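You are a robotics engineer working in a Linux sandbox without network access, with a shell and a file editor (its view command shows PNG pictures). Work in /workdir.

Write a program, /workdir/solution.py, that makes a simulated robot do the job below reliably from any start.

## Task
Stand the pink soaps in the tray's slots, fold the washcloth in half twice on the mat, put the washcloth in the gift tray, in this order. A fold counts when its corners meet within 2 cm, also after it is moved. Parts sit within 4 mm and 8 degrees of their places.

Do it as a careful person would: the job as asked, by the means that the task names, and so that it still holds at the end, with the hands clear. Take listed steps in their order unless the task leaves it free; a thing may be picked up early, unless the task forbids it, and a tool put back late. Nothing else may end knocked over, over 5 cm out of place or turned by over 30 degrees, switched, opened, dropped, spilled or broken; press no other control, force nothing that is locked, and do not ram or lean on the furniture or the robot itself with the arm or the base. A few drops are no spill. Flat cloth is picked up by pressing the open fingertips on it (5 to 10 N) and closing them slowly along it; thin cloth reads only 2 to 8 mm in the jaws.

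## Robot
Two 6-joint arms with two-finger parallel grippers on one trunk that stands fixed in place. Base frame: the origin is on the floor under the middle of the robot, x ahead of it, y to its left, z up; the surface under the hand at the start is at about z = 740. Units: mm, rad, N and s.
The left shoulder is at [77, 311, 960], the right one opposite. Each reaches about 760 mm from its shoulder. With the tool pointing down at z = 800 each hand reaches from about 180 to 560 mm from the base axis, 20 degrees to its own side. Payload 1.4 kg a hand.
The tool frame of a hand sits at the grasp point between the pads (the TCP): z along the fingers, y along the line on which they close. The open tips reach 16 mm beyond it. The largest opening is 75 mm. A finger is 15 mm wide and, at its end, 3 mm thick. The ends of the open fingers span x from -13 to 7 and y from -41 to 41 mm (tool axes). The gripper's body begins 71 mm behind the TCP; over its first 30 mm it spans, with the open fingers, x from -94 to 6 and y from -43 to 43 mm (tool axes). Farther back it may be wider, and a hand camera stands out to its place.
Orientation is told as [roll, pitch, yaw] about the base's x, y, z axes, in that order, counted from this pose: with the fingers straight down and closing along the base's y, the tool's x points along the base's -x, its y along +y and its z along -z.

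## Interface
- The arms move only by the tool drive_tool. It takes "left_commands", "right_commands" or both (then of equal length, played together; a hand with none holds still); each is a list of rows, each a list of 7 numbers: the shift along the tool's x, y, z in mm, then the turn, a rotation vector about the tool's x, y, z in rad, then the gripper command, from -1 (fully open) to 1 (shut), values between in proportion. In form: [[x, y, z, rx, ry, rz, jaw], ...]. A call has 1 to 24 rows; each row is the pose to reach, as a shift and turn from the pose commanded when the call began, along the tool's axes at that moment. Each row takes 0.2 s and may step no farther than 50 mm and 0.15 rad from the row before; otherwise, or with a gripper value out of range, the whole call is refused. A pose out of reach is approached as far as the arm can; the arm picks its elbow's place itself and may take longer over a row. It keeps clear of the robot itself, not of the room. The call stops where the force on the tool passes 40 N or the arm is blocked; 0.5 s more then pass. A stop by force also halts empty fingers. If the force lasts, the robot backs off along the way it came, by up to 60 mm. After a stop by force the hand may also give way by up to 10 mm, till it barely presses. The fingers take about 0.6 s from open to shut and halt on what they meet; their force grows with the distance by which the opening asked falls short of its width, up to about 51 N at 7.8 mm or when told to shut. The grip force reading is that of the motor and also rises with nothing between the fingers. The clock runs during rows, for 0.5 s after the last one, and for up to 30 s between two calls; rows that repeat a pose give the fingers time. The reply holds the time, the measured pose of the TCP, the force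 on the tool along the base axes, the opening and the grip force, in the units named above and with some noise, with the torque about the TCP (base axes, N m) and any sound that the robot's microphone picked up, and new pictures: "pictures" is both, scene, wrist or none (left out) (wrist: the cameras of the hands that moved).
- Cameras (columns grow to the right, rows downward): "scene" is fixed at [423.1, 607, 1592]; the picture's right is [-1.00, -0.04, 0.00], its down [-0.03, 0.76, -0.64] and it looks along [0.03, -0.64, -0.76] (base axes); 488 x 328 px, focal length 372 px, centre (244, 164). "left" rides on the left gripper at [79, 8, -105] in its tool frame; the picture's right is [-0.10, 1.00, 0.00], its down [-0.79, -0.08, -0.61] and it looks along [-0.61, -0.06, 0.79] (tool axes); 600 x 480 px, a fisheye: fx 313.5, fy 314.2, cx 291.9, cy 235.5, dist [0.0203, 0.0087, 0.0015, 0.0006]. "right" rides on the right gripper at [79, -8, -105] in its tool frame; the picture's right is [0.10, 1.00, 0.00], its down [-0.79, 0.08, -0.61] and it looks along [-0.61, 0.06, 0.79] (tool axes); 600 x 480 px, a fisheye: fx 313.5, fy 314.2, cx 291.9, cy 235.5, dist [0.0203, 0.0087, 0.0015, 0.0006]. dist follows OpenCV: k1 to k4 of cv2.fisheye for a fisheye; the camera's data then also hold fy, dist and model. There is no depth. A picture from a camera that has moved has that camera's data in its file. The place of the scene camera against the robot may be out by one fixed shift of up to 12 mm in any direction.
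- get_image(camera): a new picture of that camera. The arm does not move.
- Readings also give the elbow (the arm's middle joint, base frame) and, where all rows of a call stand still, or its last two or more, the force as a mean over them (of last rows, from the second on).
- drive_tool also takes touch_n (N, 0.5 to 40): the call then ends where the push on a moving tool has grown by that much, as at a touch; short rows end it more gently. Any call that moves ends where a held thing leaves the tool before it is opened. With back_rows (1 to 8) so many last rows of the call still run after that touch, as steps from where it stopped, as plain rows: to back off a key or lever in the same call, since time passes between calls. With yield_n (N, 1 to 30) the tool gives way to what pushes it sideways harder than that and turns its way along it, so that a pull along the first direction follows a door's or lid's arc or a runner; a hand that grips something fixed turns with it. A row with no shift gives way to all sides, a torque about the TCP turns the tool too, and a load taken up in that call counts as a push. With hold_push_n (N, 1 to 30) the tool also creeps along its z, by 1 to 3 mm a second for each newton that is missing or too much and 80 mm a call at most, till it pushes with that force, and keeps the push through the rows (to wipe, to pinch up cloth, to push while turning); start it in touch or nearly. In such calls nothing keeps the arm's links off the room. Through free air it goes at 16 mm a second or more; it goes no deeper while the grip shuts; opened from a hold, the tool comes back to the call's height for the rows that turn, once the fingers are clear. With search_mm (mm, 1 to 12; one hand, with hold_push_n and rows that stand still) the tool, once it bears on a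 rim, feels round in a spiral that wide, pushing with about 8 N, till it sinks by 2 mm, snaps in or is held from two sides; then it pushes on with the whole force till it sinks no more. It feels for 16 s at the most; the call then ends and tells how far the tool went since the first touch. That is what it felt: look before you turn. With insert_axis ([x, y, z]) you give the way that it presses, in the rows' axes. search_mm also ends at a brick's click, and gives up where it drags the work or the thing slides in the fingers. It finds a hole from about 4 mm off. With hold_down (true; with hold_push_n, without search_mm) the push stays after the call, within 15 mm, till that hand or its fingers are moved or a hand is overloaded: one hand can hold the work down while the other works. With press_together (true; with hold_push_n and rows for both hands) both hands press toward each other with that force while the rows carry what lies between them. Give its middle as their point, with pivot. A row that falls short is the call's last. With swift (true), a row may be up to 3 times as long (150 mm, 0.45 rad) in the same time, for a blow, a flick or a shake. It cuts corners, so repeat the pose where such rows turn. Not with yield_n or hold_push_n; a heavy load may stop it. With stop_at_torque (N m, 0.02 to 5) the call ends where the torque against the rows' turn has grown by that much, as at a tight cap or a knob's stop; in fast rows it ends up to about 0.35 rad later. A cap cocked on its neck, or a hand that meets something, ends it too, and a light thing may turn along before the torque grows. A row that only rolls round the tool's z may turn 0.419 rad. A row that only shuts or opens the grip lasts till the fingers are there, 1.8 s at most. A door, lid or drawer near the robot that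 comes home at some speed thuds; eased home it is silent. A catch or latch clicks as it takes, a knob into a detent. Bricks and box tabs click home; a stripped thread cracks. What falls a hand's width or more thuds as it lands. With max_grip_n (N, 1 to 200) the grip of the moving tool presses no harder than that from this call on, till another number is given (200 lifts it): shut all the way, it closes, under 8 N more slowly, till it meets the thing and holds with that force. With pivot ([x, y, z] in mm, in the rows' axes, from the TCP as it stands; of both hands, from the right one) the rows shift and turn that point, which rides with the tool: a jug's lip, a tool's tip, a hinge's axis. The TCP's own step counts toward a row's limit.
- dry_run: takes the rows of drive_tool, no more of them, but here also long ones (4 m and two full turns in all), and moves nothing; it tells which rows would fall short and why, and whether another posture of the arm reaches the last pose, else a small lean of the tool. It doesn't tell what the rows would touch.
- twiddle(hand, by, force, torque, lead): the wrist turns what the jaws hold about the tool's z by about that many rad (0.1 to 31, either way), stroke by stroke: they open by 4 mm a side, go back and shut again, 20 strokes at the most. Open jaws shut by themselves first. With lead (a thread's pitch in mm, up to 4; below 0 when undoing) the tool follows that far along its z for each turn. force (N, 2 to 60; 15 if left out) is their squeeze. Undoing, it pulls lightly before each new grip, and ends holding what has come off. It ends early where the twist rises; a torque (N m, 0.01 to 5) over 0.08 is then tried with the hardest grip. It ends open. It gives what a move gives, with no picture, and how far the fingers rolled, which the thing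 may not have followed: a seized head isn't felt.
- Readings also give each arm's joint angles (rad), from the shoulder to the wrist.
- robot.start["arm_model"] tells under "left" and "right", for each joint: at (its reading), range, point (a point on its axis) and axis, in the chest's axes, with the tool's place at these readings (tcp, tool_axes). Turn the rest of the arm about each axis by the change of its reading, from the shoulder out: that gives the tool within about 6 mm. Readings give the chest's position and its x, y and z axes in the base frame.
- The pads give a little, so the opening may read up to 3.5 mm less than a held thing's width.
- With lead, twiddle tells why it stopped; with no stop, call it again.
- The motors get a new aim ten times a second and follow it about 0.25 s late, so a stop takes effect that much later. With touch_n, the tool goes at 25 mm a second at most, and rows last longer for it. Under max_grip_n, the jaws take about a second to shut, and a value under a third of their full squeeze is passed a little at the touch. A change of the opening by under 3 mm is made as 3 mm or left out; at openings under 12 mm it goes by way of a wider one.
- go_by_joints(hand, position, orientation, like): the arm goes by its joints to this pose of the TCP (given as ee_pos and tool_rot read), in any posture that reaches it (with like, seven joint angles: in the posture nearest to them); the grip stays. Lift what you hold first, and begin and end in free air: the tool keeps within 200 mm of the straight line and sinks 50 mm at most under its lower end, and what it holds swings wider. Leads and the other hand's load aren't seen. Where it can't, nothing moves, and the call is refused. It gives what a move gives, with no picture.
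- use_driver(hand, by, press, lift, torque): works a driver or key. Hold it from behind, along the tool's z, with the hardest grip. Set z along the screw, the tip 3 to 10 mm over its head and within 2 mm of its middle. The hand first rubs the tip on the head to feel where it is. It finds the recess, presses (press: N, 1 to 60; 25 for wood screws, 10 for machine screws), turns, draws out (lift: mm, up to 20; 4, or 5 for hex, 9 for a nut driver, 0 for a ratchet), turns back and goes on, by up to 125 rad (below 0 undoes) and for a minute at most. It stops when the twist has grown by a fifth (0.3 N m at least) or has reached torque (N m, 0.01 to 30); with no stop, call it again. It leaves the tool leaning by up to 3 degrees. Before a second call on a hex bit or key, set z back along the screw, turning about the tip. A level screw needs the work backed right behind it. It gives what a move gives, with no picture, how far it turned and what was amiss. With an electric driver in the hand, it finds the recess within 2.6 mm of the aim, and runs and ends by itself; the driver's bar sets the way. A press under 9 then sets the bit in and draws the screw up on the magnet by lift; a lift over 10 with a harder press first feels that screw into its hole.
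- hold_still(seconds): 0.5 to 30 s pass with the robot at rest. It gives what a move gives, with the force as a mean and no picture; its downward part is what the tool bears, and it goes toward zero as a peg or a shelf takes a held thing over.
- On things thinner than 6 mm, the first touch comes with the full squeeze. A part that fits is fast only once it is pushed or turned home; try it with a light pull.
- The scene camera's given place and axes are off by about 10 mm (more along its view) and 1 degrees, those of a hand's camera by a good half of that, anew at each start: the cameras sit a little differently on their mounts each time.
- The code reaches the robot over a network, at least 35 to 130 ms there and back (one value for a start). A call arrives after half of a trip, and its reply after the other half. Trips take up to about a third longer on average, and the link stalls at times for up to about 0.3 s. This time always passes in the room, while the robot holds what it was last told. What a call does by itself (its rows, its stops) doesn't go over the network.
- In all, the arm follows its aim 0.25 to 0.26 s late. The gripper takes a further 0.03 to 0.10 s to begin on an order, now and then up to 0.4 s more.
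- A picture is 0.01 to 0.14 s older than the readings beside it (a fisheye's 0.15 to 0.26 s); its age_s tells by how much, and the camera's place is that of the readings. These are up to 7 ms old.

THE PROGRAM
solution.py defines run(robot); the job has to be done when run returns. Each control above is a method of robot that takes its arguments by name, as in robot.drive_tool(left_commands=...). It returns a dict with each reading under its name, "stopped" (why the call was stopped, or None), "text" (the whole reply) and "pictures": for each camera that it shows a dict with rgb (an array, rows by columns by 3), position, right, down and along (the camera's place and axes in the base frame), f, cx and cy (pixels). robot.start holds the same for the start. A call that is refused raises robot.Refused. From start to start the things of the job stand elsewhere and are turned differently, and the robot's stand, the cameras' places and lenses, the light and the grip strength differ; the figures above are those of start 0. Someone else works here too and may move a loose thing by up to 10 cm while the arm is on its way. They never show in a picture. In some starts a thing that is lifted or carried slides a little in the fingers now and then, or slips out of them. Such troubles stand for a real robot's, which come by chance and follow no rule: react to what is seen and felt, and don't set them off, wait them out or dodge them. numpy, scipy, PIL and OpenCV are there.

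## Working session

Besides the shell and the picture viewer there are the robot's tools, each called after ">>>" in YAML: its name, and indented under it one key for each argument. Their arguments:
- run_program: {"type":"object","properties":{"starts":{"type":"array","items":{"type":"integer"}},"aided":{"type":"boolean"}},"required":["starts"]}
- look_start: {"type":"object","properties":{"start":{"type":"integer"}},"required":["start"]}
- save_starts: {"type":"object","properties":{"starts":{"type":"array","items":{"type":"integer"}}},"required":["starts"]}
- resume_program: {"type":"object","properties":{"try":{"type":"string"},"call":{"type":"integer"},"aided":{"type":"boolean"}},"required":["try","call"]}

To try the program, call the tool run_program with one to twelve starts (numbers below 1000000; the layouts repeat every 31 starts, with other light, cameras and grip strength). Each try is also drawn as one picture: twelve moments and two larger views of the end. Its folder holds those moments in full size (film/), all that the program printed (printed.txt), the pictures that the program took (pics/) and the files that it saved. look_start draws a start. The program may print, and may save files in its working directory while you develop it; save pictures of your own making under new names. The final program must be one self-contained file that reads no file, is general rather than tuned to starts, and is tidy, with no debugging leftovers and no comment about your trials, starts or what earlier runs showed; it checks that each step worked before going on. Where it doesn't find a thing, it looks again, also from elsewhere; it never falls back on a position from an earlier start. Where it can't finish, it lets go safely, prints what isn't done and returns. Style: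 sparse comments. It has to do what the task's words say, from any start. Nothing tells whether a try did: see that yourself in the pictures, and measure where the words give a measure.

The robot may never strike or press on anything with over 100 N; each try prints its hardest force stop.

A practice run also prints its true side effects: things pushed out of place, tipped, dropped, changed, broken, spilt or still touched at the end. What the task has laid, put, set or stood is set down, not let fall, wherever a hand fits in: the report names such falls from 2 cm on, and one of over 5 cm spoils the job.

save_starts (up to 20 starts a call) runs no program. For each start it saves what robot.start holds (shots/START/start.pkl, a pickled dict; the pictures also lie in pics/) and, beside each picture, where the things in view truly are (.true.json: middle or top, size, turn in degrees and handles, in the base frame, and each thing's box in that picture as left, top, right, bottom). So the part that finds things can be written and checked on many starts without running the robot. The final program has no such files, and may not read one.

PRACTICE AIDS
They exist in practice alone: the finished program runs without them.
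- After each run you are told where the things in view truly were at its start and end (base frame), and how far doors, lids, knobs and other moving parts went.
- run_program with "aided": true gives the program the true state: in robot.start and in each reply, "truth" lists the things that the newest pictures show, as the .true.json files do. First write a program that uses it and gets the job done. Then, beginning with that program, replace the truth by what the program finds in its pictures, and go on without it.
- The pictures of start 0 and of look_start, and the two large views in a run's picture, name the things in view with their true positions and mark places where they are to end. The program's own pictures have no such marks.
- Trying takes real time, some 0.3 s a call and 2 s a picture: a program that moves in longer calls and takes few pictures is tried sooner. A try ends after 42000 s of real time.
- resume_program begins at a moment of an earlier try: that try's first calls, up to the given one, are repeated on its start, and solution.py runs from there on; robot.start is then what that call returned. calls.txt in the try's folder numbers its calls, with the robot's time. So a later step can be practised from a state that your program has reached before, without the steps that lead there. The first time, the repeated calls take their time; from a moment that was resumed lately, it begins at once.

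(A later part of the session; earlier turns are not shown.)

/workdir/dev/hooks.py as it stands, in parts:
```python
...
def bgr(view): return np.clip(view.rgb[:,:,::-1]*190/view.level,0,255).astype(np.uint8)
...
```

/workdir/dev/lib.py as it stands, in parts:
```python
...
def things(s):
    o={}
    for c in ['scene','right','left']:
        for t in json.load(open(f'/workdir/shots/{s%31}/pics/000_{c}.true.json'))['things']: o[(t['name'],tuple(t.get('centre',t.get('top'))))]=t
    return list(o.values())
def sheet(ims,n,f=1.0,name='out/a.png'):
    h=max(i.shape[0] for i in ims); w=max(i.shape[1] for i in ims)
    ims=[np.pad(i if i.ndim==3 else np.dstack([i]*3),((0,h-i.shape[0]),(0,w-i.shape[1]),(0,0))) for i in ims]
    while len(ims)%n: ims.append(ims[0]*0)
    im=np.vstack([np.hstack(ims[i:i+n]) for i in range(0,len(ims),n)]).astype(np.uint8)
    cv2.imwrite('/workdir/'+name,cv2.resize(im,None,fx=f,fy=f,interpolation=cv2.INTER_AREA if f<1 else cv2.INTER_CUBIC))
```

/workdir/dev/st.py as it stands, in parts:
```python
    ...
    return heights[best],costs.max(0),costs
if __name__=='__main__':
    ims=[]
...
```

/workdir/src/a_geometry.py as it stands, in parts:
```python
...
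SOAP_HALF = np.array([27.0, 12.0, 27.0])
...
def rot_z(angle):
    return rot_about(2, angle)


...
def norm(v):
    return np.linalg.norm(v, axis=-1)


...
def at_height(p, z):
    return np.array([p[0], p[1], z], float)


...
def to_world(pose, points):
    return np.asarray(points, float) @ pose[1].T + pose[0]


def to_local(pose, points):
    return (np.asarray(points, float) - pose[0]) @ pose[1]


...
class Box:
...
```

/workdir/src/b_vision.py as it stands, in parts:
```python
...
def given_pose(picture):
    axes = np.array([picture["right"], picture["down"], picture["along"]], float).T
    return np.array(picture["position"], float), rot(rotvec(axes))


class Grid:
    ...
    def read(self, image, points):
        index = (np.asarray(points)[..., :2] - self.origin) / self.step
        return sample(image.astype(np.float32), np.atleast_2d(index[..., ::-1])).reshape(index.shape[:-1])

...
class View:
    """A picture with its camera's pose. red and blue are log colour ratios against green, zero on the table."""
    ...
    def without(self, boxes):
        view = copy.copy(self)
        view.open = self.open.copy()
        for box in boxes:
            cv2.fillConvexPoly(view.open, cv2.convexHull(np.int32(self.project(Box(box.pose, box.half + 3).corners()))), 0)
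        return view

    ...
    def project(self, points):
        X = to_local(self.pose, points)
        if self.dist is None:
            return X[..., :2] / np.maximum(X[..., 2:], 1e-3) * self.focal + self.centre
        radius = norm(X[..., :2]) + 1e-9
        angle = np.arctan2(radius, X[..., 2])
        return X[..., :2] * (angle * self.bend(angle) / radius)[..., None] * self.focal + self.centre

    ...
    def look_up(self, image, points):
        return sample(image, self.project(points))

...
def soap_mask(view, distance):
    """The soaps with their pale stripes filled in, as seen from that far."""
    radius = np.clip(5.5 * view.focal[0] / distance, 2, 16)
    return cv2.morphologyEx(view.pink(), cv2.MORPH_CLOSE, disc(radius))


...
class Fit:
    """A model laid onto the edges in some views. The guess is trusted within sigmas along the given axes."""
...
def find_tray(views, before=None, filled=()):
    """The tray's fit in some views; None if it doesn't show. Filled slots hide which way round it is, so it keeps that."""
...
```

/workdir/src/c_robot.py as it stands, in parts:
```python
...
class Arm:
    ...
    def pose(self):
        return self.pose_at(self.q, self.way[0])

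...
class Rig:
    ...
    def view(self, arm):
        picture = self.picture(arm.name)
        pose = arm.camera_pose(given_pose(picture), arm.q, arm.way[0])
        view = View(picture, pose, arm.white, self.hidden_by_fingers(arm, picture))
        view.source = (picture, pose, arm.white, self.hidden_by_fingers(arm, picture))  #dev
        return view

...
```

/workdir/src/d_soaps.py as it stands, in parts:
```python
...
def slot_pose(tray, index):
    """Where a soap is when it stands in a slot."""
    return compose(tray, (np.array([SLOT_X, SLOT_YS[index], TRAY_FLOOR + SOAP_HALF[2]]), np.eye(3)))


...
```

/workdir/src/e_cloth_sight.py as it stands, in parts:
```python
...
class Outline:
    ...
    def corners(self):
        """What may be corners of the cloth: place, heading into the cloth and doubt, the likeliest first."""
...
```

```bash
cd /workdir; cat src/g_cloth.py
```

```text
# ---------------------------------------------------------------- the cloth

class Washcloth:
    """Spreads the washcloth, folds it twice and lays it in the tray."""

    def __init__(self, rig, soaps):
        self.rig, self.soaps = rig, soaps
        self.random = np.random.default_rng(0)
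        self.folds, self.frame, self.floor = 0, None, MAT_Z
        self.bottom_corner = self.ledges = self.overhang = None
        self.released, self.lays, self.poor_flats, self.poor_halves = [], [], [], []
        self.surprises = self.strokes_left = self.area_before = 0

    def run(self):
        for _ in range(120):
            try:
                if self.advance():
                    return
                self.surprises = 0
            except Surprise as surprise:
                note('SURPRISE', surprise)  #dev
                self.surprises += 1
                self.rig.draw_back()
                if self.surprises > 7:
                    raise Trouble(str(surprise))
        raise Trouble("the washcloth could not be folded neatly")

    def advance(self):
        """Look at the cloth and do the next thing that it needs; True if it needs nothing more."""
        _T['frame'] = self.frame  #dev
        if _T['t'] > _T.setdefault('t0', _T['t']) + _T.get('limit', 1500): raise Trouble('time limit')  #dev
        self.soaps.check_tray()
        near = None if self.frame is None else self.frame[:2]
        outline = self.look(near, (190, 150, 105)[self.folds], self.floor + 3 + self.folds * LAYER / 2)
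        if not self.folds:
            flat = None if self.frame is None or self.surprises > 2 else outline.flat_frame(self.frame)
            if outline.area < min(0.62 * 4 * FLAT.prod(), 1.1 * self.area_before):
                self.part_layers(outline)
            elif flat is None or not self.fold(flat, outline):
                self.spread(outline)
            return False
        half = (HALF, QUARTER)[self.folds - 1]
        frame, off = outline.folded_frame(self.frame, half, range(self.folds))
        sound = np.abs(off).max() < 25 and norm(frame[:2] - near) < 45 and self.surprises < 3
        if sound and self.folds == 1 and (aligned := self.align(moved(frame, across=(off[1] - off[3]) / 2))):
            self.fold_again(*aligned)
            return False
        spread, shift = self.misfit(frame) if sound and self.folds == 2 else (np.inf, None)
        if shift is not None:
            self.strokes_left -= 1
            self.stroke(frame, 22 * unit(shift) - 8, shift, self.floor + 3.5 * LAYER)
        elif spread < ALLOWED_SPREAD and self.floor == MAT_Z:
            self.stow(frame, outline)
        elif spread < ALLOWED_SPREAD and self.lies_in_tray(outline):
            return True
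        else:
            self.unfold(frame, half, outline)
        return False

    def lies_in_tray(self, outline):
        local = to_local(self.soaps.tray, np.insert(outline.contour, 2, self.floor, axis=1))
        return box_distance(local[:, 0] - BED_X, local[:, 1], BED_HALF).max() < 8

    def spread(self, outline):
        """Lay the cloth out by two corners; where no two promise well, draw it out by one."""
        corners = [(place, inward, doubt + 0.8 * sum(norm(held - place[:2]) < 70 for held in self.released))
                   for place, inward, doubt in outline.corners() if to_local(self.rig.mat, place)[0] > BENCH_FRONT + 4]
        pairs = [(a[2] + b[2], [a, b]) for a, b in itertools.combinations(corners, 2) if 110 < norm(a[0] - b[0]) < 295]
        plans, (frames, costs) = [], self.flat_places()
        for doubt, pair in sorted(pairs, key=lambda pair: pair[0])[:5]:
            if doubt < 5 and not any(cost < doubt for cost, _ in plans):
                plan = self.plan_spreading(pair, outline, frames, costs - costs[0])
                plans += [(doubt + 0.3 * plan[0], plan)] if plan else []
        if plans:
            plan = min(plans, key=lambda plan: plan[0])[1]
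        else:
            ways = itertools.product(sorted(corners, key=lambda corner: corner[2]), (290, 200))
            plan = next(filter(None, (self.plan_dragging(CORNER_GRIP, corner, outline, frames[0, :2], lift) for corner, lift in ways)), None)
        if plan is None:
            raise Surprise("the washcloth has no corner that a hand can take")
        note('SPREAD' if plans else 'DRAG', [r[0, :2] for r in plan[2].values()])  #dev
        self.handle(CORNER_GRIP, plan[2], outline)
        self.frame, self.released = plan[1][:4], self.released[-4:] + [rows[-1, :2] for rows in plan[2].values()]
        if plans:
            self.lays, self.area_before = self.lays + [self.frame], outline.area

    def part_layers(self, outline):
        """Stroke across a cloth that stays doubled, so that the corners of its layers come apart."""
        _, sides, angle = cv2.minAreaRect(outline.contour.astype(np.float32))
        across = np.radians(angle) + np.pi / 2 * (sides[0] > sides[1]) + np.pi * self.random.integers(2)
        self.area_before = 0
        note('PART')  #dev
        self.stroke(np.r_[outline.centre, across, 1], np.zeros(2), np.array([50.0, 0.0]), MAT_Z + 2 * LAYER)

    def unfold(self, frame, half, outline):
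        """Take the top layer of the folded cloth by its corner and draw it out on the mat."""
        if _T.get('no redo'): raise Trouble('would unfold')  #dev
        corner = spots(frame, [18, 10] - half, self.floor + (2 * self.folds - 1) * LAYER - 4), frame[2] + frame[3] * np.pi / 2, 0
        plan = self.plan_dragging(TOP_GRIP, corner, outline, self.flat_places()[0][0, :2], 260)
        self.folds, self.floor, self.released, self.area_before = 0, MAT_Z, [], 0
        if plan is None:
            raise Surprise("the folded washcloth is out of reach")
        note('UNFOLD')  #dev
        self.handle(TOP_GRIP, plan[2], outline)
        self.frame = plan[1][:4]

    def fold(self, flat, outline):
        """Fold the flat cloth along its middle; False if the hands can't get at it."""
        _T['frame'] = flat; note('FLAT', cloth_truth(self.rig))  #dev
        plan = self.plan_first_fold(flat)
        if plan:
            _T['frame'] = plan[1][4:8]; note('FOLD 1', plan[1][8], cloth_truth(self.rig))  #dev
            self.handle(EDGE_GRIP, plan[2], outline)
            self.folds, self.frame, self.lays = 1, moved(plan[1][:4], hand=plan[1][8]), []
        else:
            self.poor_flats += [moved(flat, turn=turn) for turn in np.arange(4) * np.pi / 2]
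        return bool(plan)

    def close_view(self, frame, corner, z):
        """A view straight down on a corner of the cloth."""
        place, near = spots(frame, corner, z), np.array([[18, 18], [18, -15], [18, -45], [15, -75], [-45, -75]])
        view = self.rig.look_from(self.rig.nearer_arm(place), place, UP, spots(frame, corner + np.sign(corner) * np.r_[near, near[:, ::-1]], z))
        keep_views('corner', [view], frame, corner, z, true_corners(self.rig))  #dev
        return view

    def corners_at(self, quarter):
        """Where in its frame the corners of the twice folded cloth are: the top one, the bottom one and those between."""
        z, corner = self.floor + 3 * LAYER, -QUARTER
        view = self.close_view(quarter, corner, z)
        top = corner_layers(view, quarter, corner, z)[0] + CURL
        side, end = (edge_end(view, quarter, corner, z - LAYER, k) for k in (0, 1))
        if self.floor == MAT_Z:
            bottom = in_frame(quarter, self.bottom_corner)
            second, self.overhang = np.array([bottom[0] + self.ledges[1], end[1]]), bottom[1] - end[1]
        else:
            # The lower layers may be hidden, but they can't reach farther from the creases than they are wide.
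            second = np.array([max(end[0], corner[0] + HEM + self.ledges[1] / 2), end[1]])
            bottom = second + [-self.ledges[1], self.overhang]
        note('  seen', *[np.round(c, 1) for c in (top, bottom, second, side, end)], true_near(self.rig, quarter, corner))  #dev
        return np.array([top, bottom, second, side, end])

    def layers(self, half, last_seen):
        """Where in the frame of the once folded cloth the corners of its top layer are, and those of the bottom one.

        A hidden bottom corner is taken to be where along x it was last seen, or else well under the top layer.
        """
        z, tops, bottoms = MAT_Z + 1.5 * LAYER, [], []
        for end, corner in enumerate(HALF * [[-1, 1], [-1, -1]]):
            view = self.close_view(half, corner, z)
            top, bottom = corner_layers(view, half, corner, z)
            side_ledge, end_ledge = (bottom - top) * np.sign(corner)
            if side_ledge < 2.5 and end_ledge > 5:
                last_seen[end] = edge_end(view, half, corner, z - LAYER, 1)[0]
            elif side_ledge > 1:
                last_seen[end] = top[0] - max(side_ledge, 3)
            elif end in last_seen:
                last_seen[end] = max(last_seen[end], top[0] - 3)
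            bottom[0] = last_seen.get(end, top[0] + 5.5)
            note('  seen', top.round(1), bottom.round(1), 'ledges %.1f %.1f' % (side_ledge, end_ledge), true_near(self.rig, half, corner))  #dev
            tops.append(top)
            bottoms.append(bottom)
        tops, bottoms = np.array(tops), np.array(bottoms)
        bottoms[:, 1] = tops[:, 1] + (bottoms - tops)[:, 1].sum()
        self.bottom_corner = spots(half, [bottoms[1, 0], bottoms[:, 1].mean() - CLOTH_HALF], MAT_Z)[:2]
        return tops, bottoms

    def align(self, half):
        """Stroke the top layer into the place that it needs for the second fold.

        Gives the cloth's frame and how much farther than usual its end has to be carried; None if it stays askew.
        """
        _T['frame'] = half; note('HALF', half, cloth_truth(self.rig))  #dev
        last_seen = {}
        for strokes_left in range(7, -1, -1):
            top, bottom = self.layers(half, last_seen)
            self.ledges = (top - bottom)[:, 0]
            sidewise, lengthwise = SIDE_LEDGES - self.ledges, (bottom - top)[0, 1] - END_LEDGE
            misses = np.abs([*sidewise, lengthwise]) / [7, 4.5, 3.3]
            if misses.max() < 1 or np.abs([*sidewise, lengthwise]).max() > 32 or not strokes_left:
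                break
            end = int(lengthwise < 0) if misses.argmax() == 2 else misses.argmax()
            inward = misses.argmax() < 2 and sidewise[end] > 0
            shift = np.array([min(sidewise[end], 9 * inward), lengthwise * (end == (lengthwise < 0))])
            places = np.c_[np.full(24, 25 if inward else -20), np.linspace(92 - 184 * end, 0, 24)]
            on_mat = np.abs(to_local(self.rig.mat, spots(half, places, MAT_Z))[:, :2]).max(1) < MAT_HALF - 35
            self.stroke(half, places[on_mat.argmax()], shift, MAT_Z + 2 * LAYER)
        if misses.max() > 1.7:
            return None
        edge = (top + bottom)[:, 0] / 2
        frame = moved(half, edge.mean() + HALF[0], bottom[0, 1] - HALF[1], (edge[1] - edge[0]) / (2 * CLOTH_HALF))
        return frame, lengthwise

    def fold_again(self, half, farther):
        costs = self.finishing_costs(half[None]).ravel()
        plan = best_plan(self.rig, self.rig.arms, costs, lambda arm: [second_fold(arm, half, farther)], self.soaps.solids(), IF_NEED_BE_NARROWLY)
        if plan is None:
            self.poor_halves.append(half)
            raise Surprise("the folded washcloth is out of reach")
        _T['frame'] = half; note('FOLD 2', half, farther, cloth_truth(self.rig))  #dev
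        self.handle(END_GRIP, plan[2], None)
        self.folds, self.frame, self.strokes_left = 2, moved(half, across=-CLOTH_HALF / 2), 3

    def misfit(self, quarter):
        """How far apart the corners of the twice folded cloth are, and the shift of its top layer that would help, if any."""
        _T['frame'] = quarter; note('QUARTER' if self.floor == MAT_Z else 'IN TRAY', quarter, cloth_truth(self.rig))  #dev
        corners = self.corners_at(quarter)
        spread = norm(corners - corners[:, None]).max()
        shift = corners[1] + [(self.ledges[1] - self.ledges[0]) / 2, -RETREAT] - corners[0]
        shift -= np.clip(shift, -2, 2)
        note('  spread %.1f' % spread, shift)  #dev
        if self.floor == MAT_Z:
            helps = spread > ALLOWED_SPREAD - RETREAT
        else:
            helps = ALLOWED_SPREAD <= spread < ALLOWED_SPREAD + norm(shift) + 2
        return spread, shift if helps and self.strokes_left and 1.5 < norm(shift) < 35 else None

    def stow(self, quarter, outline):
        self.soaps.inspect_tray()
        arm, (beds, askew) = self.rig.right, self.beds(quarter[3])
        costs = stowing_cost(arm, quarter, beds, self.soaps.tray) + askew
        plan = best_plan(self.rig, beds, costs, lambda bed: [into_tray(arm, quarter, bed, self.soaps.tray)], self.soaps.solids(), IF_NEED_BE_NARROWLY)
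        if plan is None:
            self.poor_halves.append(moved(quarter, across=CLOTH_HALF / 2))
            raise Surprise("the folded washcloth can't be brought to the tray")
        _T['frame'] = quarter; note('STOW', cloth_truth(self.rig))  #dev
        self.handle(STACK_GRIP, plan[2], outline)
        self.frame, self.floor, self.strokes_left = plan[1], self.bed_z(), 3

    def look(self, near, radius, z):
        """The cloth's outline; it is sought within a radius of a place, then wherever it seems to be."""
        rig = self.rig
        for attempt in range(4):
            if near is None or attempt == 2:
                rig.park(*rig.arms)
                near = Outline([rig.scene_view()], rig.mat[0], z).centre
            views = rig.look(rig.nearer_arm(near), at_height(near, z), 170 + radius, 3, radius)
            outline = Outline(views, near, z)
            keep_views('cloth', views, near, z, truth('washcloth'), rig.mat, self.soaps.tray)  #dev
            note('look', outline.centre, int(outline.area), outline.whole, np.array([c[2] for c in outline.corners()][:5]), cloth_truth(rig))  #dev
            snap_outline(outline, views)  #dev
            if outline.whole:
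                break
            near, radius = outline.centre, min(radius + 40, 220)
        return outline

    def places(self, half, elbow_room, reach, step=20):
        """Frames on and about the mat in which a rectangle has room; how awkward it is in each, and how far off the mat."""
        rig, span = self.rig, np.arange(-reach, reach + 1, step)
        x, y, turn = np.array(list(itertools.product(span, span, np.arange(24) * np.pi / 12))).T
        frames = np.c_[to_world(rig.mat, np.c_[x, y, 0 * x])[:, :2], turn + heading(rig.mat[1][:, 0]), np.ones(len(x))]
        x, y, _ = np.moveaxis(to_local(rig.mat, placed(frames, rim(half, 300, 0)[0])[..., :3]), -1, 0)
        off_mat = np.maximum(np.maximum(np.abs(x), np.abs(y)) - MAT_HALF, 0).max(-1)
        points = placed(frames, np.vstack([rim(half + elbow_room, 30, 0)[0], np.zeros(4)]), MAT_Z + 8)[..., :3]
        gaps = [thing.gap(points).min(-1) for thing in (tray_box(self.soaps.tray), self.soaps.bystanders)]
        room = np.min(gaps + [x.min(-1) - BENCH_FRONT + 5, y.min(-1) - BENCH_RIGHT], axis=0)
        awkward = np.maximum(25 - room, 0) / 12 + np.maximum(5 - room, 0) / 6
        return frames[room > -5], awkward[room > -5], off_mat[room > -5]

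    def flat_places(self):
        """The best frames to lay the cloth out in for the first fold, and their costs."""
        frames, awkward, off_mat = self.places(FLAT, np.array([15, 20]), 160)
        costs = awkward + off_mat / 50 + 1.5 * likeness(frames, self.poor_flats) + 0.3 * likeness(frames, self.lays[2:])
        frames, costs = cheapest(1200, frames, costs)
        frames, costs = np.vstack([frames, moved(frames, hand=-1)]), np.tile(costs, 2)
        return cheapest(300, frames, costs + joint_cost([first_fold(arm, frames, frames) for arm in self.rig.arms]))

    def plan_spreading(self, corners, outline, frames, costs):
        """Lay the cloth out by two corners in one of some frames."""
        def tasks(flat, order):
            pair = corners[::order]
            hand = np.sign(wrap(heading(outline.centre - pair[1][0][:2]) - heading(pair[0][0] - pair[1][0])))
            return [spreading(arm, corner, flat, hand) for arm, corner in zip(self.rig.arms, pair)]

        options, totals = [], []
        for order in (1, -1):
            edge = heading(order * (corners[0][0] - corners[1][0]))
            swing = np.abs(wrap(edge - frames[:, 2] - frames[:, 3] * np.pi / 2))
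            options.append(np.c_[frames, np.full(len(frames), order)])
            totals.append(costs + joint_cost(tasks(frames, order)) + np.where(swing < 2, 0.2 * swing, np.inf))
        return best_plan(self.rig, np.vstack(options), np.concatenate(totals), lambda o: tasks(o[:4], int(o[4])), self.soaps.solids())

    def plan_dragging(self, grip, corner, outline, goal, lift):
        """Draw the cloth by one corner till it lies about a goal."""
        frames, awkward, _ = self.places(DRAG_HALF, 15, 160)
        away = np.abs(wrap(frames[:, 2] - heading(corner[0][:2] - outline.centre)))
        frames, costs = cheapest(300, frames, awkward + norm(frames[:, :2] - goal) / 40 + 0.6 * away + self.random.uniform(0, 0.5, len(frames)))
        options = np.vstack([np.c_[frames, np.full(len(frames), i)] for i in (0, 1)])
        costs = np.concatenate([costs + dragging(arm, grip, corner, frames, lift).cost() for arm in self.rig.arms])
        return best_plan(self.rig, options, costs, lambda o: [dragging(self.rig.arms[int(o[4])], grip, corner, o[:4], lift)], self.soaps.solids())

    def beds(self, hand):
        """The frames in which the folded cloth fits into the tray."""
        tray = self.soaps.tray
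        centre = to_world(tray, [BED_X, 0, 0])[:2]
        askew = np.tile([0, -0.12, 0.12], 4)
        turns = heading(tray[1][:, 0]) + np.repeat(np.arange(4), 3) * np.pi / 2 + askew
        return np.array([[*centre, turn, hand] for turn in turns]), 4 * np.abs(askew)

    def bed_z(self):
        return self.soaps.tray[0][2] + TRAY_FLOOR

    def finishing_costs(self, halves):
        """What it costs to make the second fold in these frames with each arm, and to put the cloth in the tray."""
        rig, costs = self.rig, np.zeros(len(halves))
        for hand in (-1, 1):
            some = halves[:, 3] == hand
            if some.any():
                beds, askew = self.beds(hand)
                quarters = moved(halves[some], across=-CLOTH_HALF / 2)
                costs[some] = (stowing_cost(rig.right, quarters[:, None], beds, self.soaps.tray) + askew).min(-1)
        tasks = [second_fold(arm, halves) for arm in rig.arms]
        return np.array([costs + task.cost() + 7 * END_GRIP.snag(rig.mat, task.start) for task in tasks])

    def plan_first_fold(self, middle):
        """The options are the frame to lay the cloth in, the one to take it in and the end to carry afterwards."""
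        def tasks(half, flat):
            return [first_fold(arm, flat, half) for arm in self.rig.arms]

        frames, awkward, off_mat = self.places(HALF, np.array([10, 30]), 120, 13)
        costs = awkward + (off_mat / 25) ** 2 + norm(frames[:, :2] - middle[:2]) / 300 + 1.5 * likeness(frames, self.poor_halves)
        frames, costs = cheapest(1500, frames, costs)
        finish = {hand: self.finishing_costs(moved(frames, hand=hand)).min(0) for hand in (1, -1)}
        options, totals = [], []
        for turn, hand in itertools.product(np.arange(4) * np.pi / 2, (1, -1)):
            flat, halves = moved(middle, turn=turn, hand=hand * middle[3]), moved(frames, hand=hand)
            swing = np.abs(wrap(halves[:, 2] - flat[2]))
            cost = costs + joint_cost(tasks(halves, flat)) + np.where(swing < 1, 0.5 * swing, np.inf) + abs(np.sin(turn))
            for end in (1, -1):
                options.append(np.c_[halves, np.tile([*flat, end], (len(halves), 1))])
                totals.append(cost + finish[hand * end])
        return best_plan(self.rig, np.vstack(options), np.concatenate(totals), lambda o: tasks(o[:4], o[4:8]), self.soaps.solids())

    def press(self, grip, routes, outline):
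        """Press the open fingers on the cloth at the start of their routes; how far off the hands were aimed for that."""
        rig, arms = self.rig, list(routes)
        offsets = {arm: np.zeros(3) for arm in arms}

        def poses(height):
            return {arm: shifted(fingers_at(grip.opened(routes[arm][0], grip.opening)), offsets[arm] + height * UP) for arm in arms}

        rig.park(*[arm for arm in rig.arms if arm not in routes])
        rig.swing({arm: arm.joints(pose) for arm, pose in poses(70).items()}, {arm: grip.opening for arm in arms})
        if outline and not all(outline.agrees_with(rig.view(arm)) for arm in arms):
            raise Surprise("the washcloth is no longer where it was")
        for attempt in range(3):
            rig.settle(poses(10 + LAYER * grip.layers), min(grip.tolerance, 3))
            rig.follow({arm: [pose] for arm, pose in poses(2).items()}, 12)
            rig.stay(arms, 2, pushes={arm: -grip.force * UP for arm in arms}, max_grip_n=200)
            slides = {arm: grip.slide(arm, routes[arm][0]) for arm in arms}
            note('pressed', *[np.r_[slides[arm][:2], arm.tip[2] - MAT_Z, arm.force[2]].round(1) for arm in arms])  #dev
            if attempt == 2 or max(map(norm, slides.values())) < grip.tolerance:
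                break
            rig.follow({arm: [pose] for arm, pose in poses(8 + LAYER * grip.layers).items()}, 12, pushes={arm: np.zeros(3) for arm in arms})
            offsets = {arm: offsets[arm] - (0.9, 0.6)[attempt] * slides[arm] for arm in arms}
        return offsets

    def shut(self, grip, routes, offsets):
        """Shut the pressed fingers. In a sweep the hands lean into it and go ahead of the jaws, so that the inner fingers stay put."""
        rig, arms = self.rig, list(routes)
        width = grip.opening
        for _ in range(4):
            widths = np.r_[width, np.arange(width, 12, -7.0), 0, 0]
            paths = {arm: [arm.joints(shifted(fingers_at(grip.opened(routes[arm][0], w)), offsets[arm]), arm.way[0])
                           for w in np.r_[width, widths[2:], 0]] for arm in arms}
            pushes = {arm: [-grip.force * at_height(grip.bracing * direction(grip.outward(routes[arm][0])), 1)] * len(widths) for arm in arms}
            if rig.play(paths, {arm: widths for arm in arms}, pushes):
                break
            note('  widths', *[arm.width for arm in arms])  #dev
            width = min(arm.width for arm in arms)
        note('shut', *[(arm.width, grip.slide(arm, routes[arm][0])[:2]) for arm in arms], cloth_truth(rig))  #dev
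        jammed = [arm for arm in arms if arm.width > 8 + 4 * grip.layers]
        if jammed:
            rig.follow({arm: [shifted(arm.target, 6 * UP)] * 3 for arm in jammed}, 3, pushes={arm: np.zeros(3) for arm in jammed})
            note('JAMMED', *[arm.width for arm in arms])  #dev
        if min(arm.width for arm in arms) < 1.8:
            self.let_go(grip, {arm: rows[:1] for arm, rows in routes.items()})
            raise Surprise("the fingers missed the washcloth")

    def stroke(self, frame, place, shift, z):
        """Draw the top layer along with the fingertips, by a shift through a place in a frame."""
        rig, shift = self.rig, shift + np.where(shift < 0, *SPRING) * unit(shift)
        closings = heading(shift) + np.arange(4) * np.pi / 4
        stops = np.array([placed(frame, [[*(place + share * shift), 0, closing] for share in (-0.5, 0.5)], z - 4) for closing in closings])
        tasks = [Task(arm, STROKE, own[:1], own[1:]) for arm in rig.arms for own in stops]
        costs = [task.cost() + norm(task.start[:2] - arm_base(task.arm.side)[:2]) / 500 for task in tasks]
        plan = best_plan(rig, tasks, costs, lambda task: [task], self.soaps.solids())
        if plan is None:
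            raise Surprise("the folded washcloth is out of reach")
        arm, routes = plan[1].arm, plan[2]
        self.press(STROKE, routes, None)
        along = unit(routes[arm][1, :3] - routes[arm][0, :3])
        goal = arm.tip + norm(shift) * along
        for gain in (1.0, 0.8, 0.6, 0.6):
            if (goal - arm.tip) @ along > 1.5:
                rig.follow({arm: [shifted(arm.target, gain * at_height(goal - arm.tip, 0))]}, 6)
        note('stroked', place.round(), shift.round(), 'short', in_frame(frame, goal[:2]) - in_frame(frame, arm.tip[:2]), 'z', arm.tip[2] - MAT_Z, arm.force, cloth_truth(rig))  #dev
        rig.follow({arm: [shifted(arm.pose, 70 * UP)]}, 15, pushes={arm: np.zeros(3)})

    def lead(self, routes, step=20.0):
        """Follow the routes to their ends, whether or not the cloth keeps up."""
        rig = self.rig
        rig.stay(list(routes), 1, pushes={arm: np.zeros(3) for arm in routes})
        ahead = {arm: in_between(rows, 3)[1:] for arm, rows in routes.items()}
        for _ in range(4):
            if rig.follow({arm: zip(*fingers_at(rows)) for arm, rows in ahead.items()}, step):
                break
            reached = np.argmin(sum(norm(rows[:, :3] - arm.tip) for arm, rows in ahead.items()))
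            ahead = {arm: rows[min(reached + 1, len(rows) - 1):] for arm, rows in ahead.items()}
        note('led', *[(arm.width, arm.tip - routes[arm][-1, :3]) for arm in routes], cloth_truth(rig))  #dev

    def let_go(self, grip, routes):
        """Open the fingers at the ends of their routes; an inner finger that stands on the cloth doesn't drag it."""
        rig, arms = self.rig, list(routes)
        if grip is STACK_GRIP:
            widths, heights = np.array([(14, 0), (21, 0), (28, 0), (35, 0), (35, 0), (42, 9), (50, 18), (58, 27), (58, 50), (58, 70)]).T
            paths = {arm: [arm.joints(fingers_at(raised(grip.opened(rows[-1], width), height)), arm.way[0]) for width, height in zip(widths, heights)]
                     for arm, rows in routes.items()}
            rig.play(paths, {arm: np.r_[0, widths[:-1]] for arm in arms}, {arm: np.zeros(3) for arm in arms})
        else:
            rig.stay(arms, 3, {arm: [grip.release] * 3 for arm in arms}, {arm: np.zeros(3) for arm in arms})
            rig.follow({arm: [shifted(arm.target, 70 * UP)] for arm in arms})

    def handle(self, grip, routes, outline):
        self.shut(grip, routes, self.press(grip, routes, outline))
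        self.lead(routes)
        self.let_go(grip, routes)
```

```bash
cd /workdir; cat dev/t92.py; cat dev/lib.py; sed -n 1,60p src/a_geometry.py; cat dev/hooks.py
```

```text
# crops round a world point from all wrist pictures of a try that see it from near; args: RUN x y z [first last]
exec(open('/workdir/dev/lib.py').read())
from PIL import Image
d='/workdir/runs/'+sys.argv[1]; P=np.array(sys.argv[2:5],float); a,b=map(int,sys.argv[5:7]); ims=[]
T={int(l.split()[0]):l.split()[1] for l in open(d+'/calls.txt')}
for f in sorted(glob.glob(d+'/pics/*.json'),key=lambda f:int(os.path.basename(f).split('_')[0])):
    n=int(os.path.basename(f).split('_')[0])
    if 'scene' in f or not a<=n<=b: continue
    j=json.load(open(f)); R=np.array([j['right'],j['down'],j['along']]); c=R@(P-j['position'])
    th=np.arctan2(np.hypot(*c[:2]),c[2]); r=norm(c)
    if th>0.75 or r>420: continue
    u=np.array([j['cx'],j['cy']])+j['f']*th*unit(c[:2]); h=int(j['f']*75/r)
    im=np.pad(cv2.imread(f[:-4]+'png'),((300,300),(300,300),(0,0)))[int(u[1])+300-h:int(u[1])+300+h,int(u[0])+300-h:int(u[0])+300+h]
    im=cv2.resize(im,(220,220),interpolation=cv2.INTER_CUBIC); im=np.clip(im*(190/np.percentile(im,92)),0,255).astype(np.uint8)
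    cv2.putText(im,'%d %ss'%(n,T.get(n,'')),(2,14),0,0.5,(255,255,0),1); ims.append(im)
print(len(ims)); sheet(ims[-35:],7)
import glob,pickle,json,time,os,sys
for _f in sorted(glob.glob('/workdir/src/*.py')): exec(compile(open(_f).read(),_f,'exec'))
exec(compile(open('/workdir/dev/hooks.py').read(),'hooks','exec'))
np.set_printoptions(precision=2,suppress=True,linewidth=220)
def things(s):
    o={}
    for c in ['scene','right','left']:
        for t in json.load(open(f'/workdir/shots/{s%31}/pics/000_{c}.true.json'))['things']: o[(t['name'],tuple(t.get('centre',t.get('top'))))]=t
    return list(o.values())
def sheet(ims,n,f=1.0,name='out/a.png'):
    h=max(i.shape[0] for i in ims); w=max(i.shape[1] for i in ims)
    ims=[np.pad(i if i.ndim==3 else np.dstack([i]*3),((0,h-i.shape[0]),(0,w-i.shape[1]),(0,0))) for i in ims]
    while len(ims)%n: ims.append(ims[0]*0)
    im=np.vstack([np.hstack(ims[i:i+n]) for i in range(0,len(ims),n)]).astype(np.uint8)
    cv2.imwrite('/workdir/'+name,cv2.resize(im,None,fx=f,fy=f,interpolation=cv2.INTER_AREA if f<1 else cv2.INTER_CUBIC))
"""Stand the soaps in the tray, spread the washcloth, fold it twice and lay it in the tray.

Lengths are in mm and angles in rad; a pose is a pair (position, rotation matrix) in the base frame.
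"""
import contextlib
import copy
import functools
import itertools

import cv2
import numpy as np
from scipy import ndimage

TABLE_Z = 740.0
MAT_Z = 742.0
MAT_HALF = 170.0
# The bench in the mat's frame: its front edge, and the walls behind it and on its right.
BENCH_FRONT, BENCH_BACK, BENCH_RIGHT = -190.0, 510.0, -470.0
TRAY_HALF = np.array([130.0, 104.0])
TRAY_HEIGHT = 30.0
TRAY_FLOOR = 5.0
TRAY_WALL = 6.0
SLOT_X = 94.0
SLOT_YS = (-75.0, -25.0, 25.0, 75.0)
SLOT_HALF = np.array([28.0, 13.0])
BED_X, BED_HALF = -34.0, np.array([90.0, 98.0])
SOAP_HALF = np.array([27.0, 12.0, 27.0])
SOAP_ROUNDING = 2.0
FINGER_REACH = 16.0
FULL_OPENING = 75.0

UP = np.array([0.0, 0.0, 1.0])
TOOL_DOWN = np.diag([-1.0, 1.0, -1.0])


class Trouble(Exception):
    """A step could not be done."""


class Surprise(Trouble):
    """Things are not as they were thought to be."""


# ---------------------------------------------------------------- geometry

def rot(vector):
    return cv2.Rodrigues(np.asarray(vector, float))[0]


def rotvec(R):
    return cv2.Rodrigues(np.ascontiguousarray(R, float))[0].ravel()


def rot_about(axis, angle):
    R = np.zeros(np.shape(angle) + (3, 3))
    i, j = (axis + 1) % 3, (axis + 2) % 3
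    R[..., axis, axis] = 1
    R[..., i, i] = R[..., j, j] = np.cos(angle)
    R[..., i, j], R[..., j, i] = -np.sin(angle), np.sin(angle)
    return R
import pickle, os, time
np.set_printoptions(precision=2,suppress=True,linewidth=220)
_T={'t':0.0,'n':0,'k':0}
def note(*a):
    s=' '.join(f'{x:.2f}' if isinstance(x,(float,np.floating)) else str(x) for x in a)
    if '/runs/' in os.getcwd():
        with open('log.txt','a') as f: f.write(f"[{_T['n']} {_T['t']:.0f}s] {s}\n")
    else: print(s)
def keep(name,obj):
    if '/runs/' in os.getcwd():
        _T['k']+=1
        with open(f"k{_T['k']:03d}_{name}.pkl",'wb') as f: pickle.dump(obj,f)
def bgr(view): return np.clip(view.rgb[:,:,::-1]*190/view.level,0,255).astype(np.uint8)
def show_fit(fit,k=2,crop=False):
    out=[]
    for v in dict.fromkeys(m[0] for m in fit.marks):
        im=cv2.resize(bgr(v),None,fx=k,fy=k,interpolation=cv2.INTER_CUBIC)
        for m in fit.marks:
            if m[0] is not v: continue
            for a,b,f in zip(*m[1:]):
                if np.abs(a).max()>2000: continue
                cv2.circle(im,tuple(np.int32((a*k+(k-1)/2)*8)),7,(0,255,0) if f else (255,80,0),-1,cv2.LINE_AA,3)
                if f: cv2.circle(im,tuple(np.int32((b*k+(k-1)/2)*8)),5,(0,0,255),-1,cv2.LINE_AA,3)
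        if crop:
            P=np.vstack([m[1] for m in fit.marks if m[0] is v]); c=np.int32((P.min(0)+P.max(0))/2*k); r=int(crop*k)
            c=np.clip(c,0,im.shape[1::-1]); im=np.pad(im,((r,r),(r,r),(0,0)))[c[1]:c[1]+2*r,c[0]:c[0]+2*r]
        out.append(im)
    return out
def snap(name,im):
    if '/runs/' in os.getcwd():
        _T['k']+=1; cv2.imwrite(f"d{_T['k']:03d}_{name}.jpg",im,[cv2.IMWRITE_JPEG_QUALITY,88])
def calibrated(robot):
    rig=Rig(robot); key='/workdir/ck/cal_%s.pkl'%('_'.join('%.1f'%v for v in rig.scene_pose[0]))
    if os.path.exists(key):
        d=pickle.load(open(key,'rb'))
        for a in rig.arms: a.__dict__.update(d[a.name])
        rig.scene_pose,rig.scene_white,mat=d['scene']; rig.mat=mat
        for a in rig.arms:
            if robot.start[a.name+'_gripper_force']>15: a.jaw=0
        if robot.start['time_s']<1: rig.stay(rig.arms,2,{a:75 for a in rig.arms}); rig.park(*rig.arms)
    else:
        Survey(rig).run(); mat=rig.mat
        d={a.name:{k:getattr(a,k) for k in ('errors','white','hidden','tips','mounts')} for a in rig.arms}; d['scene']=(rig.scene_pose,rig.scene_white,mat)
        pickle.dump(d,open(key,'wb'))
    return rig,mat
def truth(name,key=None):
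    return [t for t in (_T.get('truth') or []) if t['name']==name and (key is None or key in t)]
def shot(rig,tag,cams=('scene','left','right')):
    ims=[]
    for c in cams[::-1]:
        im=rig.picture(c)['rgb'][:,:,::-1]
        if c=='scene': im=cv2.resize(im[40:,90:400],None,fx=480/288,fy=480/288,interpolation=cv2.INTER_CUBIC)[:480]
        else: im=im[:400,60:540]; im=np.pad(im,((0,80),(0,0),(0,0)))
        ims.append(np.clip(im*(200/np.percentile(im,90)),0,255).astype(np.uint8))
    im=np.ascontiguousarray(np.hstack(ims[::-1])); cv2.putText(im,tag,(5,20),0,0.7,(0,0,255),2); snap(tag,im)
    t=truth('washcloth')
    note(tag,*[(a.name[0],np.round(a.pose[0]).astype(int).tolist(),round(a.width,1),np.round(a.force).astype(int).tolist()) for a in rig.arms],*([np.int32(t[0]['own_corners']).tolist(),t[0].get('lies_open'),t[0].get('top_z')] if t else []))
def snap_fit(tag,fit,crop=False,k=2):
    if _T.get('fits'):
        ims=show_fit(fit,k,crop); h=max(i.shape[0] for i in ims); im=np.hstack([np.pad(i,((0,h-i.shape[0]),(0,0),(0,0))) for i in ims])
        cv2.putText(im,'%s %d/%d'%(tag,fit.support,fit.in_sight),(5,20),0,0.6,(0,0,255),2); snap(tag,im); _T.setdefault('ims',[]).append(im)
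def keep_views(tag,views,*more): keep(tag,([v.source for v in views],*more))
def show_pose(p): return np.r_[p[0],np.degrees(heading(p[1][:,0]))]
def diff(a,b): return np.r_[to_local(b,a[0]),np.degrees(rotvec(b[1].T@a[1]))]
_MATS=[[x,y,0] for x in (388,438,488) for y in (-90,-40,10)]+[[423,-338,0],[387,-303,0]]
def true_corners(rig,fresh=True):
    if not _T.get('truth'): return None
    if fresh: rig.picture('scene')
    t=truth('washcloth')
    if not t: return None
    off=at_height(rig.mat[0]-min(_MATS,key=lambda p:norm(p-at_height(rig.mat[0],0))),0)
    return np.array(t[0]['own_corners'])+off
def cloth_truth(rig):
    C=true_corners(rig)
    if C is None: return ''
    fr=_T.get('frame')
    if fr is not None:
        D=C[:,:2]-fr[:2]; u=direction(fr[2]); C=np.c_[D@u,fr[3]*(D@(u[::-1]*[-1,1])),C[:,2]]
    return 'C '+' '.join('(%.0f,%.0f,%.0f)'%(c[0],c[1],c[2]-MAT_Z) for c in C)+' span %.0f'%max(norm((a-b)[:2]) for a in C for b in C)
def outline_picture(o,views):
    pts=o.grid.points(o.z); ims=[]
    for v in views:
        im=np.ascontiguousarray(v.look_up(bgr(v),pts))
        cv2.polylines(im,[np.int32((o.contour-o.grid.origin)/o.grid.step)[:,::-1]],True,(255,0,0),1)
        for p,h,d in o.corners():
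            a=np.int32((p[:2]-o.grid.origin)/o.grid.step)[::-1]; cv2.circle(im,tuple(map(int,a)),4,(0,0,255),1)
        im=np.ascontiguousarray(im[::-1,::-1])
        for p,h,d in o.corners():
            a=np.array(o.grid.shape)[::-1]-np.int32((p[:2]-o.grid.origin)/o.grid.step)[::-1]; cv2.putText(im,'%.1f'%d,(int(a[0])+5,int(a[1])),0,0.5,(0,0,255),1)
        ims.append(im[66:-66,66:-66])
    return np.hstack(ims)
def snap_outline(o,views): snap('outline',outline_picture(o,views))
def resumed(robot):
    rig,mat=calibrated(robot); soaps=Soaps(rig); key='/workdir/ck/tray_%s.pkl'%('_'.join('%.1f'%v for v in rig.scene_pose[0]))
    if os.path.exists(key): soaps.tray,soaps.filled,heaps=pickle.load(open(key,'rb'))
    else:
        import json,re
        S=int(re.search(r'start(\d+)',os.getcwd()).group(1))%31
        t=[x for c in ('scene','right','left') for x in json.load(open(f'/workdir/shots/{S}/pics/000_{c}.true.json'))['things'] if x['name']=='gift tray' and 'centre' in x][0]
        turn=[v for k,v in t.items() if 'turn' in k or 'yaw' in k][0]
        soaps.tray=(np.array(t.get('centre',t.get('top')),float),rot_z(np.radians(turn))); soaps.filled=[0,1,2,3]
        soaps.take_stock(); heaps=[h.__dict__|{'grid':h.grid.__dict__} for h in (soaps.cloth,soaps.bystanders)]; pickle.dump((soaps.tray,soaps.filled,heaps),open(key,'wb'))
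    for i,h in enumerate(heaps):
        g=Grid.__new__(Grid); g.__dict__.update(h['grid']); heaps[i]=Heap(g,h['mask'],h['top'])
    soaps.cloth,soaps.bystanders=heaps
    soaps.scene=rig.scene_view()
    return rig,Washcloth(rig,soaps)
def collect(w,frame,corner,z,tag):
    rig=w.rig; place=placed(frame,[[*corner,0,0]],z)[0,:3]; arm=w.nearer_arm(place); views=[]; got=[]
    for u,v in ((0,0),(0.29,0.29),(0,1.0),(0.71,0.71),(1.2,0)):
        d=placed(frame,[[u*np.sign(corner[0]),v*np.sign(corner[1]),1,0]],0)[0,:3]-at_height(frame,0)
        views.append(rig.look_from(arm,place,unit(d))); e=views[-1].pose[0]
        got.append(np.r_[(in_frame(frame,e[:2])-corner)*np.sign(corner)/(e[2]-z),norm(e-place)/100].round(1).tolist())
    keep_views('rim_'+tag,views,frame,corner,z,true_corners(rig)); note('collected',tag,got)
def local_corners(rig,frame): return in_frame(frame,true_corners(rig)[:,:2])
def true_near(rig,frame,corner):
    C=true_corners(rig,False)
    if C is None: return ''
    L=np.c_[in_frame(frame,C[:,:2]),C[:,2]-MAT_Z]; L=L[norm(L[:,:2]-corner)<70]
    return 'true '+' '.join('(%.0f,%.0f,%.0f)'%tuple(c) for c in L[np.argsort(L[:,2])])
def cloth_only(robot):
    rig,mat=calibrated(robot); soaps=Soaps(rig); soaps.take_stock(); loose=soaps.loose
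    return rig,Washcloth(rig,soaps)
```

```bash
cd /workdir; for s in 144 145 150 151 152; do ls runs/086_start$s/pics | grep json | sort -n | sed 's/.json//; s/_right/r/; s/_left/l/; s/_scene/S/' | tr '\n' ' ' | cut -c1-520; echo; echo; done
```

```text
000l 000r 000S 001S 002l 003r 006S 009l 011l 014l 016l 019l 021l 024l 026l 029l 035r 037r 040r 042r 045r 048r 050r 053r 055r 058S 059S 061r 064r 066r 070l 073l 075l 079l 082l 086l 090l 099r 104r 107r 118r 122l 126l 130l 138r 142r 146r 156r 160l 164l 168l 176r 180r 183r 191r 195l 199l 202l 210r 214r 219S 221r 224r 226r 230l 232l 234l 236l 240r 244r 247r 255r 257S 259r 262r 264r 266S 267S 269r 271r 274r 278l 279r 291S 294l 297l 299l 302l 303r 314S 317l 319l 321l 324r 328l 339r 342l 354r 357l 370r 373l 386r 389l 399S 


000l 000r 000S 001S 002l 003r 006S 009l 011l 013l 015l 018l 020l 023l 025l 027l 031r 034r 036r 039r 041r 044r 046r 049r 051r 054S 055S 057r 060r 062r 066l 069l 071l 074l 078r 083r 089r 099r 102r 109r 112r 122r 130r 132r 138r 143r 152r 160r 162r 168r 171r 179r 189r 191S 193r 195r 197r 199S 200S 202r 205r 209r 212l 213r 224S 227r 229r 233r 236l 237r 248S 251r 254r 256r 259r 270S 272r 275r 277r 285S 287r 290r 292r 294r 305S 307r 310r 313r 315r 326S 328r 331r 333r 335l 336r 347S 350r 352r 354r 358r 368S 370r 372r 374r 


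000l 000r 000S 001S 002l 003r 006S 009l 011l 014l 016l 019l 021l 024l 026l 029l 033r 036r 038r 040r 043r 046r 048r 051r 053r 056S 057S 059r 062r 066r 070l 073l 075l 078l 081l 085l 091l 099r 104r 107r 114r 118l 124l 127l 136r 140r 144r 154r 156r 161r 164r 172r 175l 182l 185l 193r 198r 201r 207r 210S 212r 215r 217r 219S 220S 222r 224r 226r 228l 229r 241S 244l 246l 248l 259S 261l 263l 266l 268l 269r 282S 285l 287l 289l 293l 294r 310S 313l 316l 318l 321r 325l 335r 339l 349r 352l 363r 366l 378r 381l 393r 396l 407r 411l 


000l 000r 000S 001S 002l 003r 006S 008l 011l 013l 016l 018l 021l 023l 026l 028l 032r 035r 037r 040r 042r 045r 049r 051r 054r 057S 058S 060r 063r 065r 069l 072l 074l 077l 080l 084l 089S 091r 094r 098r 101l 104l 106l 108l 112r 119r 125S 127r 129r 131r 135l 138l 140l 142l 146r 150r 154r 164r 167l 174l 177l 186r 190r 193r 203r 206l 211l 214l 222r 226r 230S 232r 235r 237r 240l 243l 245l 247l 249l 256l 259l 267r 271r 274r 281r 290r 299r 303l 305S 307r 309r 311r 314l 316l 318l 320l 323l 325l 327l 330l 334r 342S 344r 346r 


000l 000r 000S 001S 002l 003r 006S 009l 011l 014l 016l 019l 021l 024l 026l 029l 033r 036r 038r 041r 043r 046r 048r 051r 053r 056S 057S 059r 062r 064r 068l 071l 073l 076l 079l 085l 088l 098l 105l 115l 125l 128l 134l 139S 141r 143r 147r 150l 153l 155l 157l 160l 165l 169l 177l 185l 192l 200l 203l 208l 213l 222r 226r 229r 238r 241l 247l 251l 260r 264r 270S 272r 275r 277r 280l 283l 285l 287l 290r 296r 299r 305r 310r 313r 320r 322S 324r 326r 328r 330S 331S 333r 336r 338r 340l 341r 352S 355l 358l 360l 368S 370l 372l 374l 
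```

```bash
cd /workdir; cat > dev/t93.py <<'EOF'
# pink beyond the seated soaps' outlines, per slot, in a try's own pictures; args: RUN_startN n n n ...
exec(open('/workdir/dev/lib.py').read())
from PIL import Image
def load(d,n):
    f=glob.glob(d+'/pics/%03d_*.json'%n)[0]; j=json.load(open(f)); j['rgb']=np.array(Image.open(f[:-4]+'png').convert('RGB')); return j
def excess(view,tray,slot,m=3):
    homes=[slot_pose(tray,i) for i in range(4)]
    rest=view.without([Box(h,SOAP_HALF+m-3) for h in homes])
    pts=to_world(homes[slot],np.array(list(itertools.product(np.arange(-42,43,1.5),[0],np.arange(0,52,1.5)))))[None]
    return float(view.look_up(soap_mask(view,norm(view.pose[0]-homes[slot][0]))*rest.open,pts).mean())
if __name__=='__main__':
  ims=[]
  for arg in sys.argv[1:]:
    run,ns=arg.split(':'); d='/workdir/runs/'+run; S=int(run.split('start')[1])
    t=[x for x in things(S) if x['name']=='gift tray' and 'centre' in x][0]; turn=[v for k,v in t.items() if 'turn' in k or 'yaw' in k][0]
    before=(at_height(np.array(t['centre'],float),740),rot_z(np.radians(turn)))
    for n in map(int,ns.split(',')):
        p=load(d,n); v=View(p,given_pose(p)); f=find_tray([v],before,[0,1,2,3])
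        if f is None: print(run,n,'no tray'); continue
        f=Fit([v],functools.partial(tray_model,filled=[0,1,2,3]),f.pose,[15,15,15,.05,.05,.05],(12,8,6,4,3,3))
        e=to_local(slot_pose(f.pose,1),v.pose[0])
        print(run,n,'eye',e.round(),f.support,f.in_sight,*[np.round([excess(v,f.pose,i,m) for i in range(4)],3) for m in (3,4,5)])
        im=bgr(v).copy()
        for i in range(4): cv2.polylines(im,[cv2.convexHull(np.int32(v.project(Box(slot_pose(f.pose,i),SOAP_HALF+3).corners())))],True,(255,0,0),1)
        c=np.int32(v.project(to_world(f.pose,[94,0,30]))); im=np.pad(im,((200,200),(200,200),(0,0)))[c[1]+50:c[1]+350,c[0]+50:c[0]+350].copy(); cv2.putText(im,'%d:%d'%(S,n),(2,14),0,0.5,(255,255,0),1); ims.append(im)
  sheet(ims,5)
EOF
python3 dev/t93.py 086_start152:320,324,326,328,1021,1023,1026 086_start144:259,262,264 086_start145:193,195,197 086_start150:212,215,217 086_start151:307,309,311
```

```text
086_start152 320 eye [111. 109. 152.] 109 186 [0. 0. 0. 0.] [0. 0. 0. 0.] [0. 0. 0. 0.]
086_start152 324 eye [ -0. 112. 294.] 154 178 [0.  0.  0.  0.1] [0.   0.   0.   0.09] [0.   0.   0.   0.08]
086_start152 326 eye [-207.  -20.  304.] 116 186 [0. 0. 0. 0.] [0. 0. 0. 0.] [0. 0. 0. 0.]
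086_start152 328 no tray
086_start152 1021 eye [ -1. 128. 284.] 139 181 [0.  0.  0.  0.1] [0.   0.   0.   0.09] [0.   0.   0.   0.08]
086_start152 1023 eye [-27. -61. 329.] 131 177 [0.   0.   0.   0.09] [0.   0.   0.   0.09] [0.   0.   0.   0.08]
086_start152 1026 eye [-163.   37.  301.] 136 186 [0. 0. 0. 0.] [0. 0. 0. 0.] [0. 0. 0. 0.]
086_start144 259 eye [-95. -47. 272.] 128 183 [0. 0. 0. 0.] [0. 0. 0. 0.] [0. 0. 0. 0.]
086_start144 262 eye [ 30.  70. 294.] 142 186 [0. 0. 0. 0.] [0. 0. 0. 0.] [0. 0. 0. 0.]
086_start144 264 no tray
086_start145 193 eye [-221.  -63.  354.] 143 186 [0. 0. 0. 0.] [0. 0. 0. 0.] [0. 0. 0. 0.]
086_start145 195 eye [-157.  105.  340.] 121 127 [0. 0. 0. 0.] [0. 0. 0. 0.] [0. 0. 0. 0.]
086_start145 197 eye [-91.   0. 280.] 130 181 [0. 0. 0. 0.] [0. 0. 0. 0.] [0. 0. 0. 0.]
086_start150 212 eye [  36. -147.  315.] 157 186 [0. 0. 0. 0.] [0. 0. 0. 0.] [0. 0. 0. 0.]
086_start150 215 eye [-80. 110. 282.] 119 186 [0. 0. 0. 0.] [0. 0. 0. 0.] [0. 0. 0. 0.]
086_start150 217 no tray
086_start151 307 eye [-260.   75.  292.] 128 178 [0. 0. 0. 0.] [0. 0. 0. 0.] [0. 0. 0. 0.]
086_start151 309 eye [-75. -27. 350.] 136 186 [0. 0. 0. 0.] [0. 0. 0. 0.] [0. 0. 0. 0.]
086_start151 311 eye [-182.  -26.  279.] 102 131 [0. 0. 0. 0.] [0. 0. 0. 0.] [0. 0. 0. 0.]
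```

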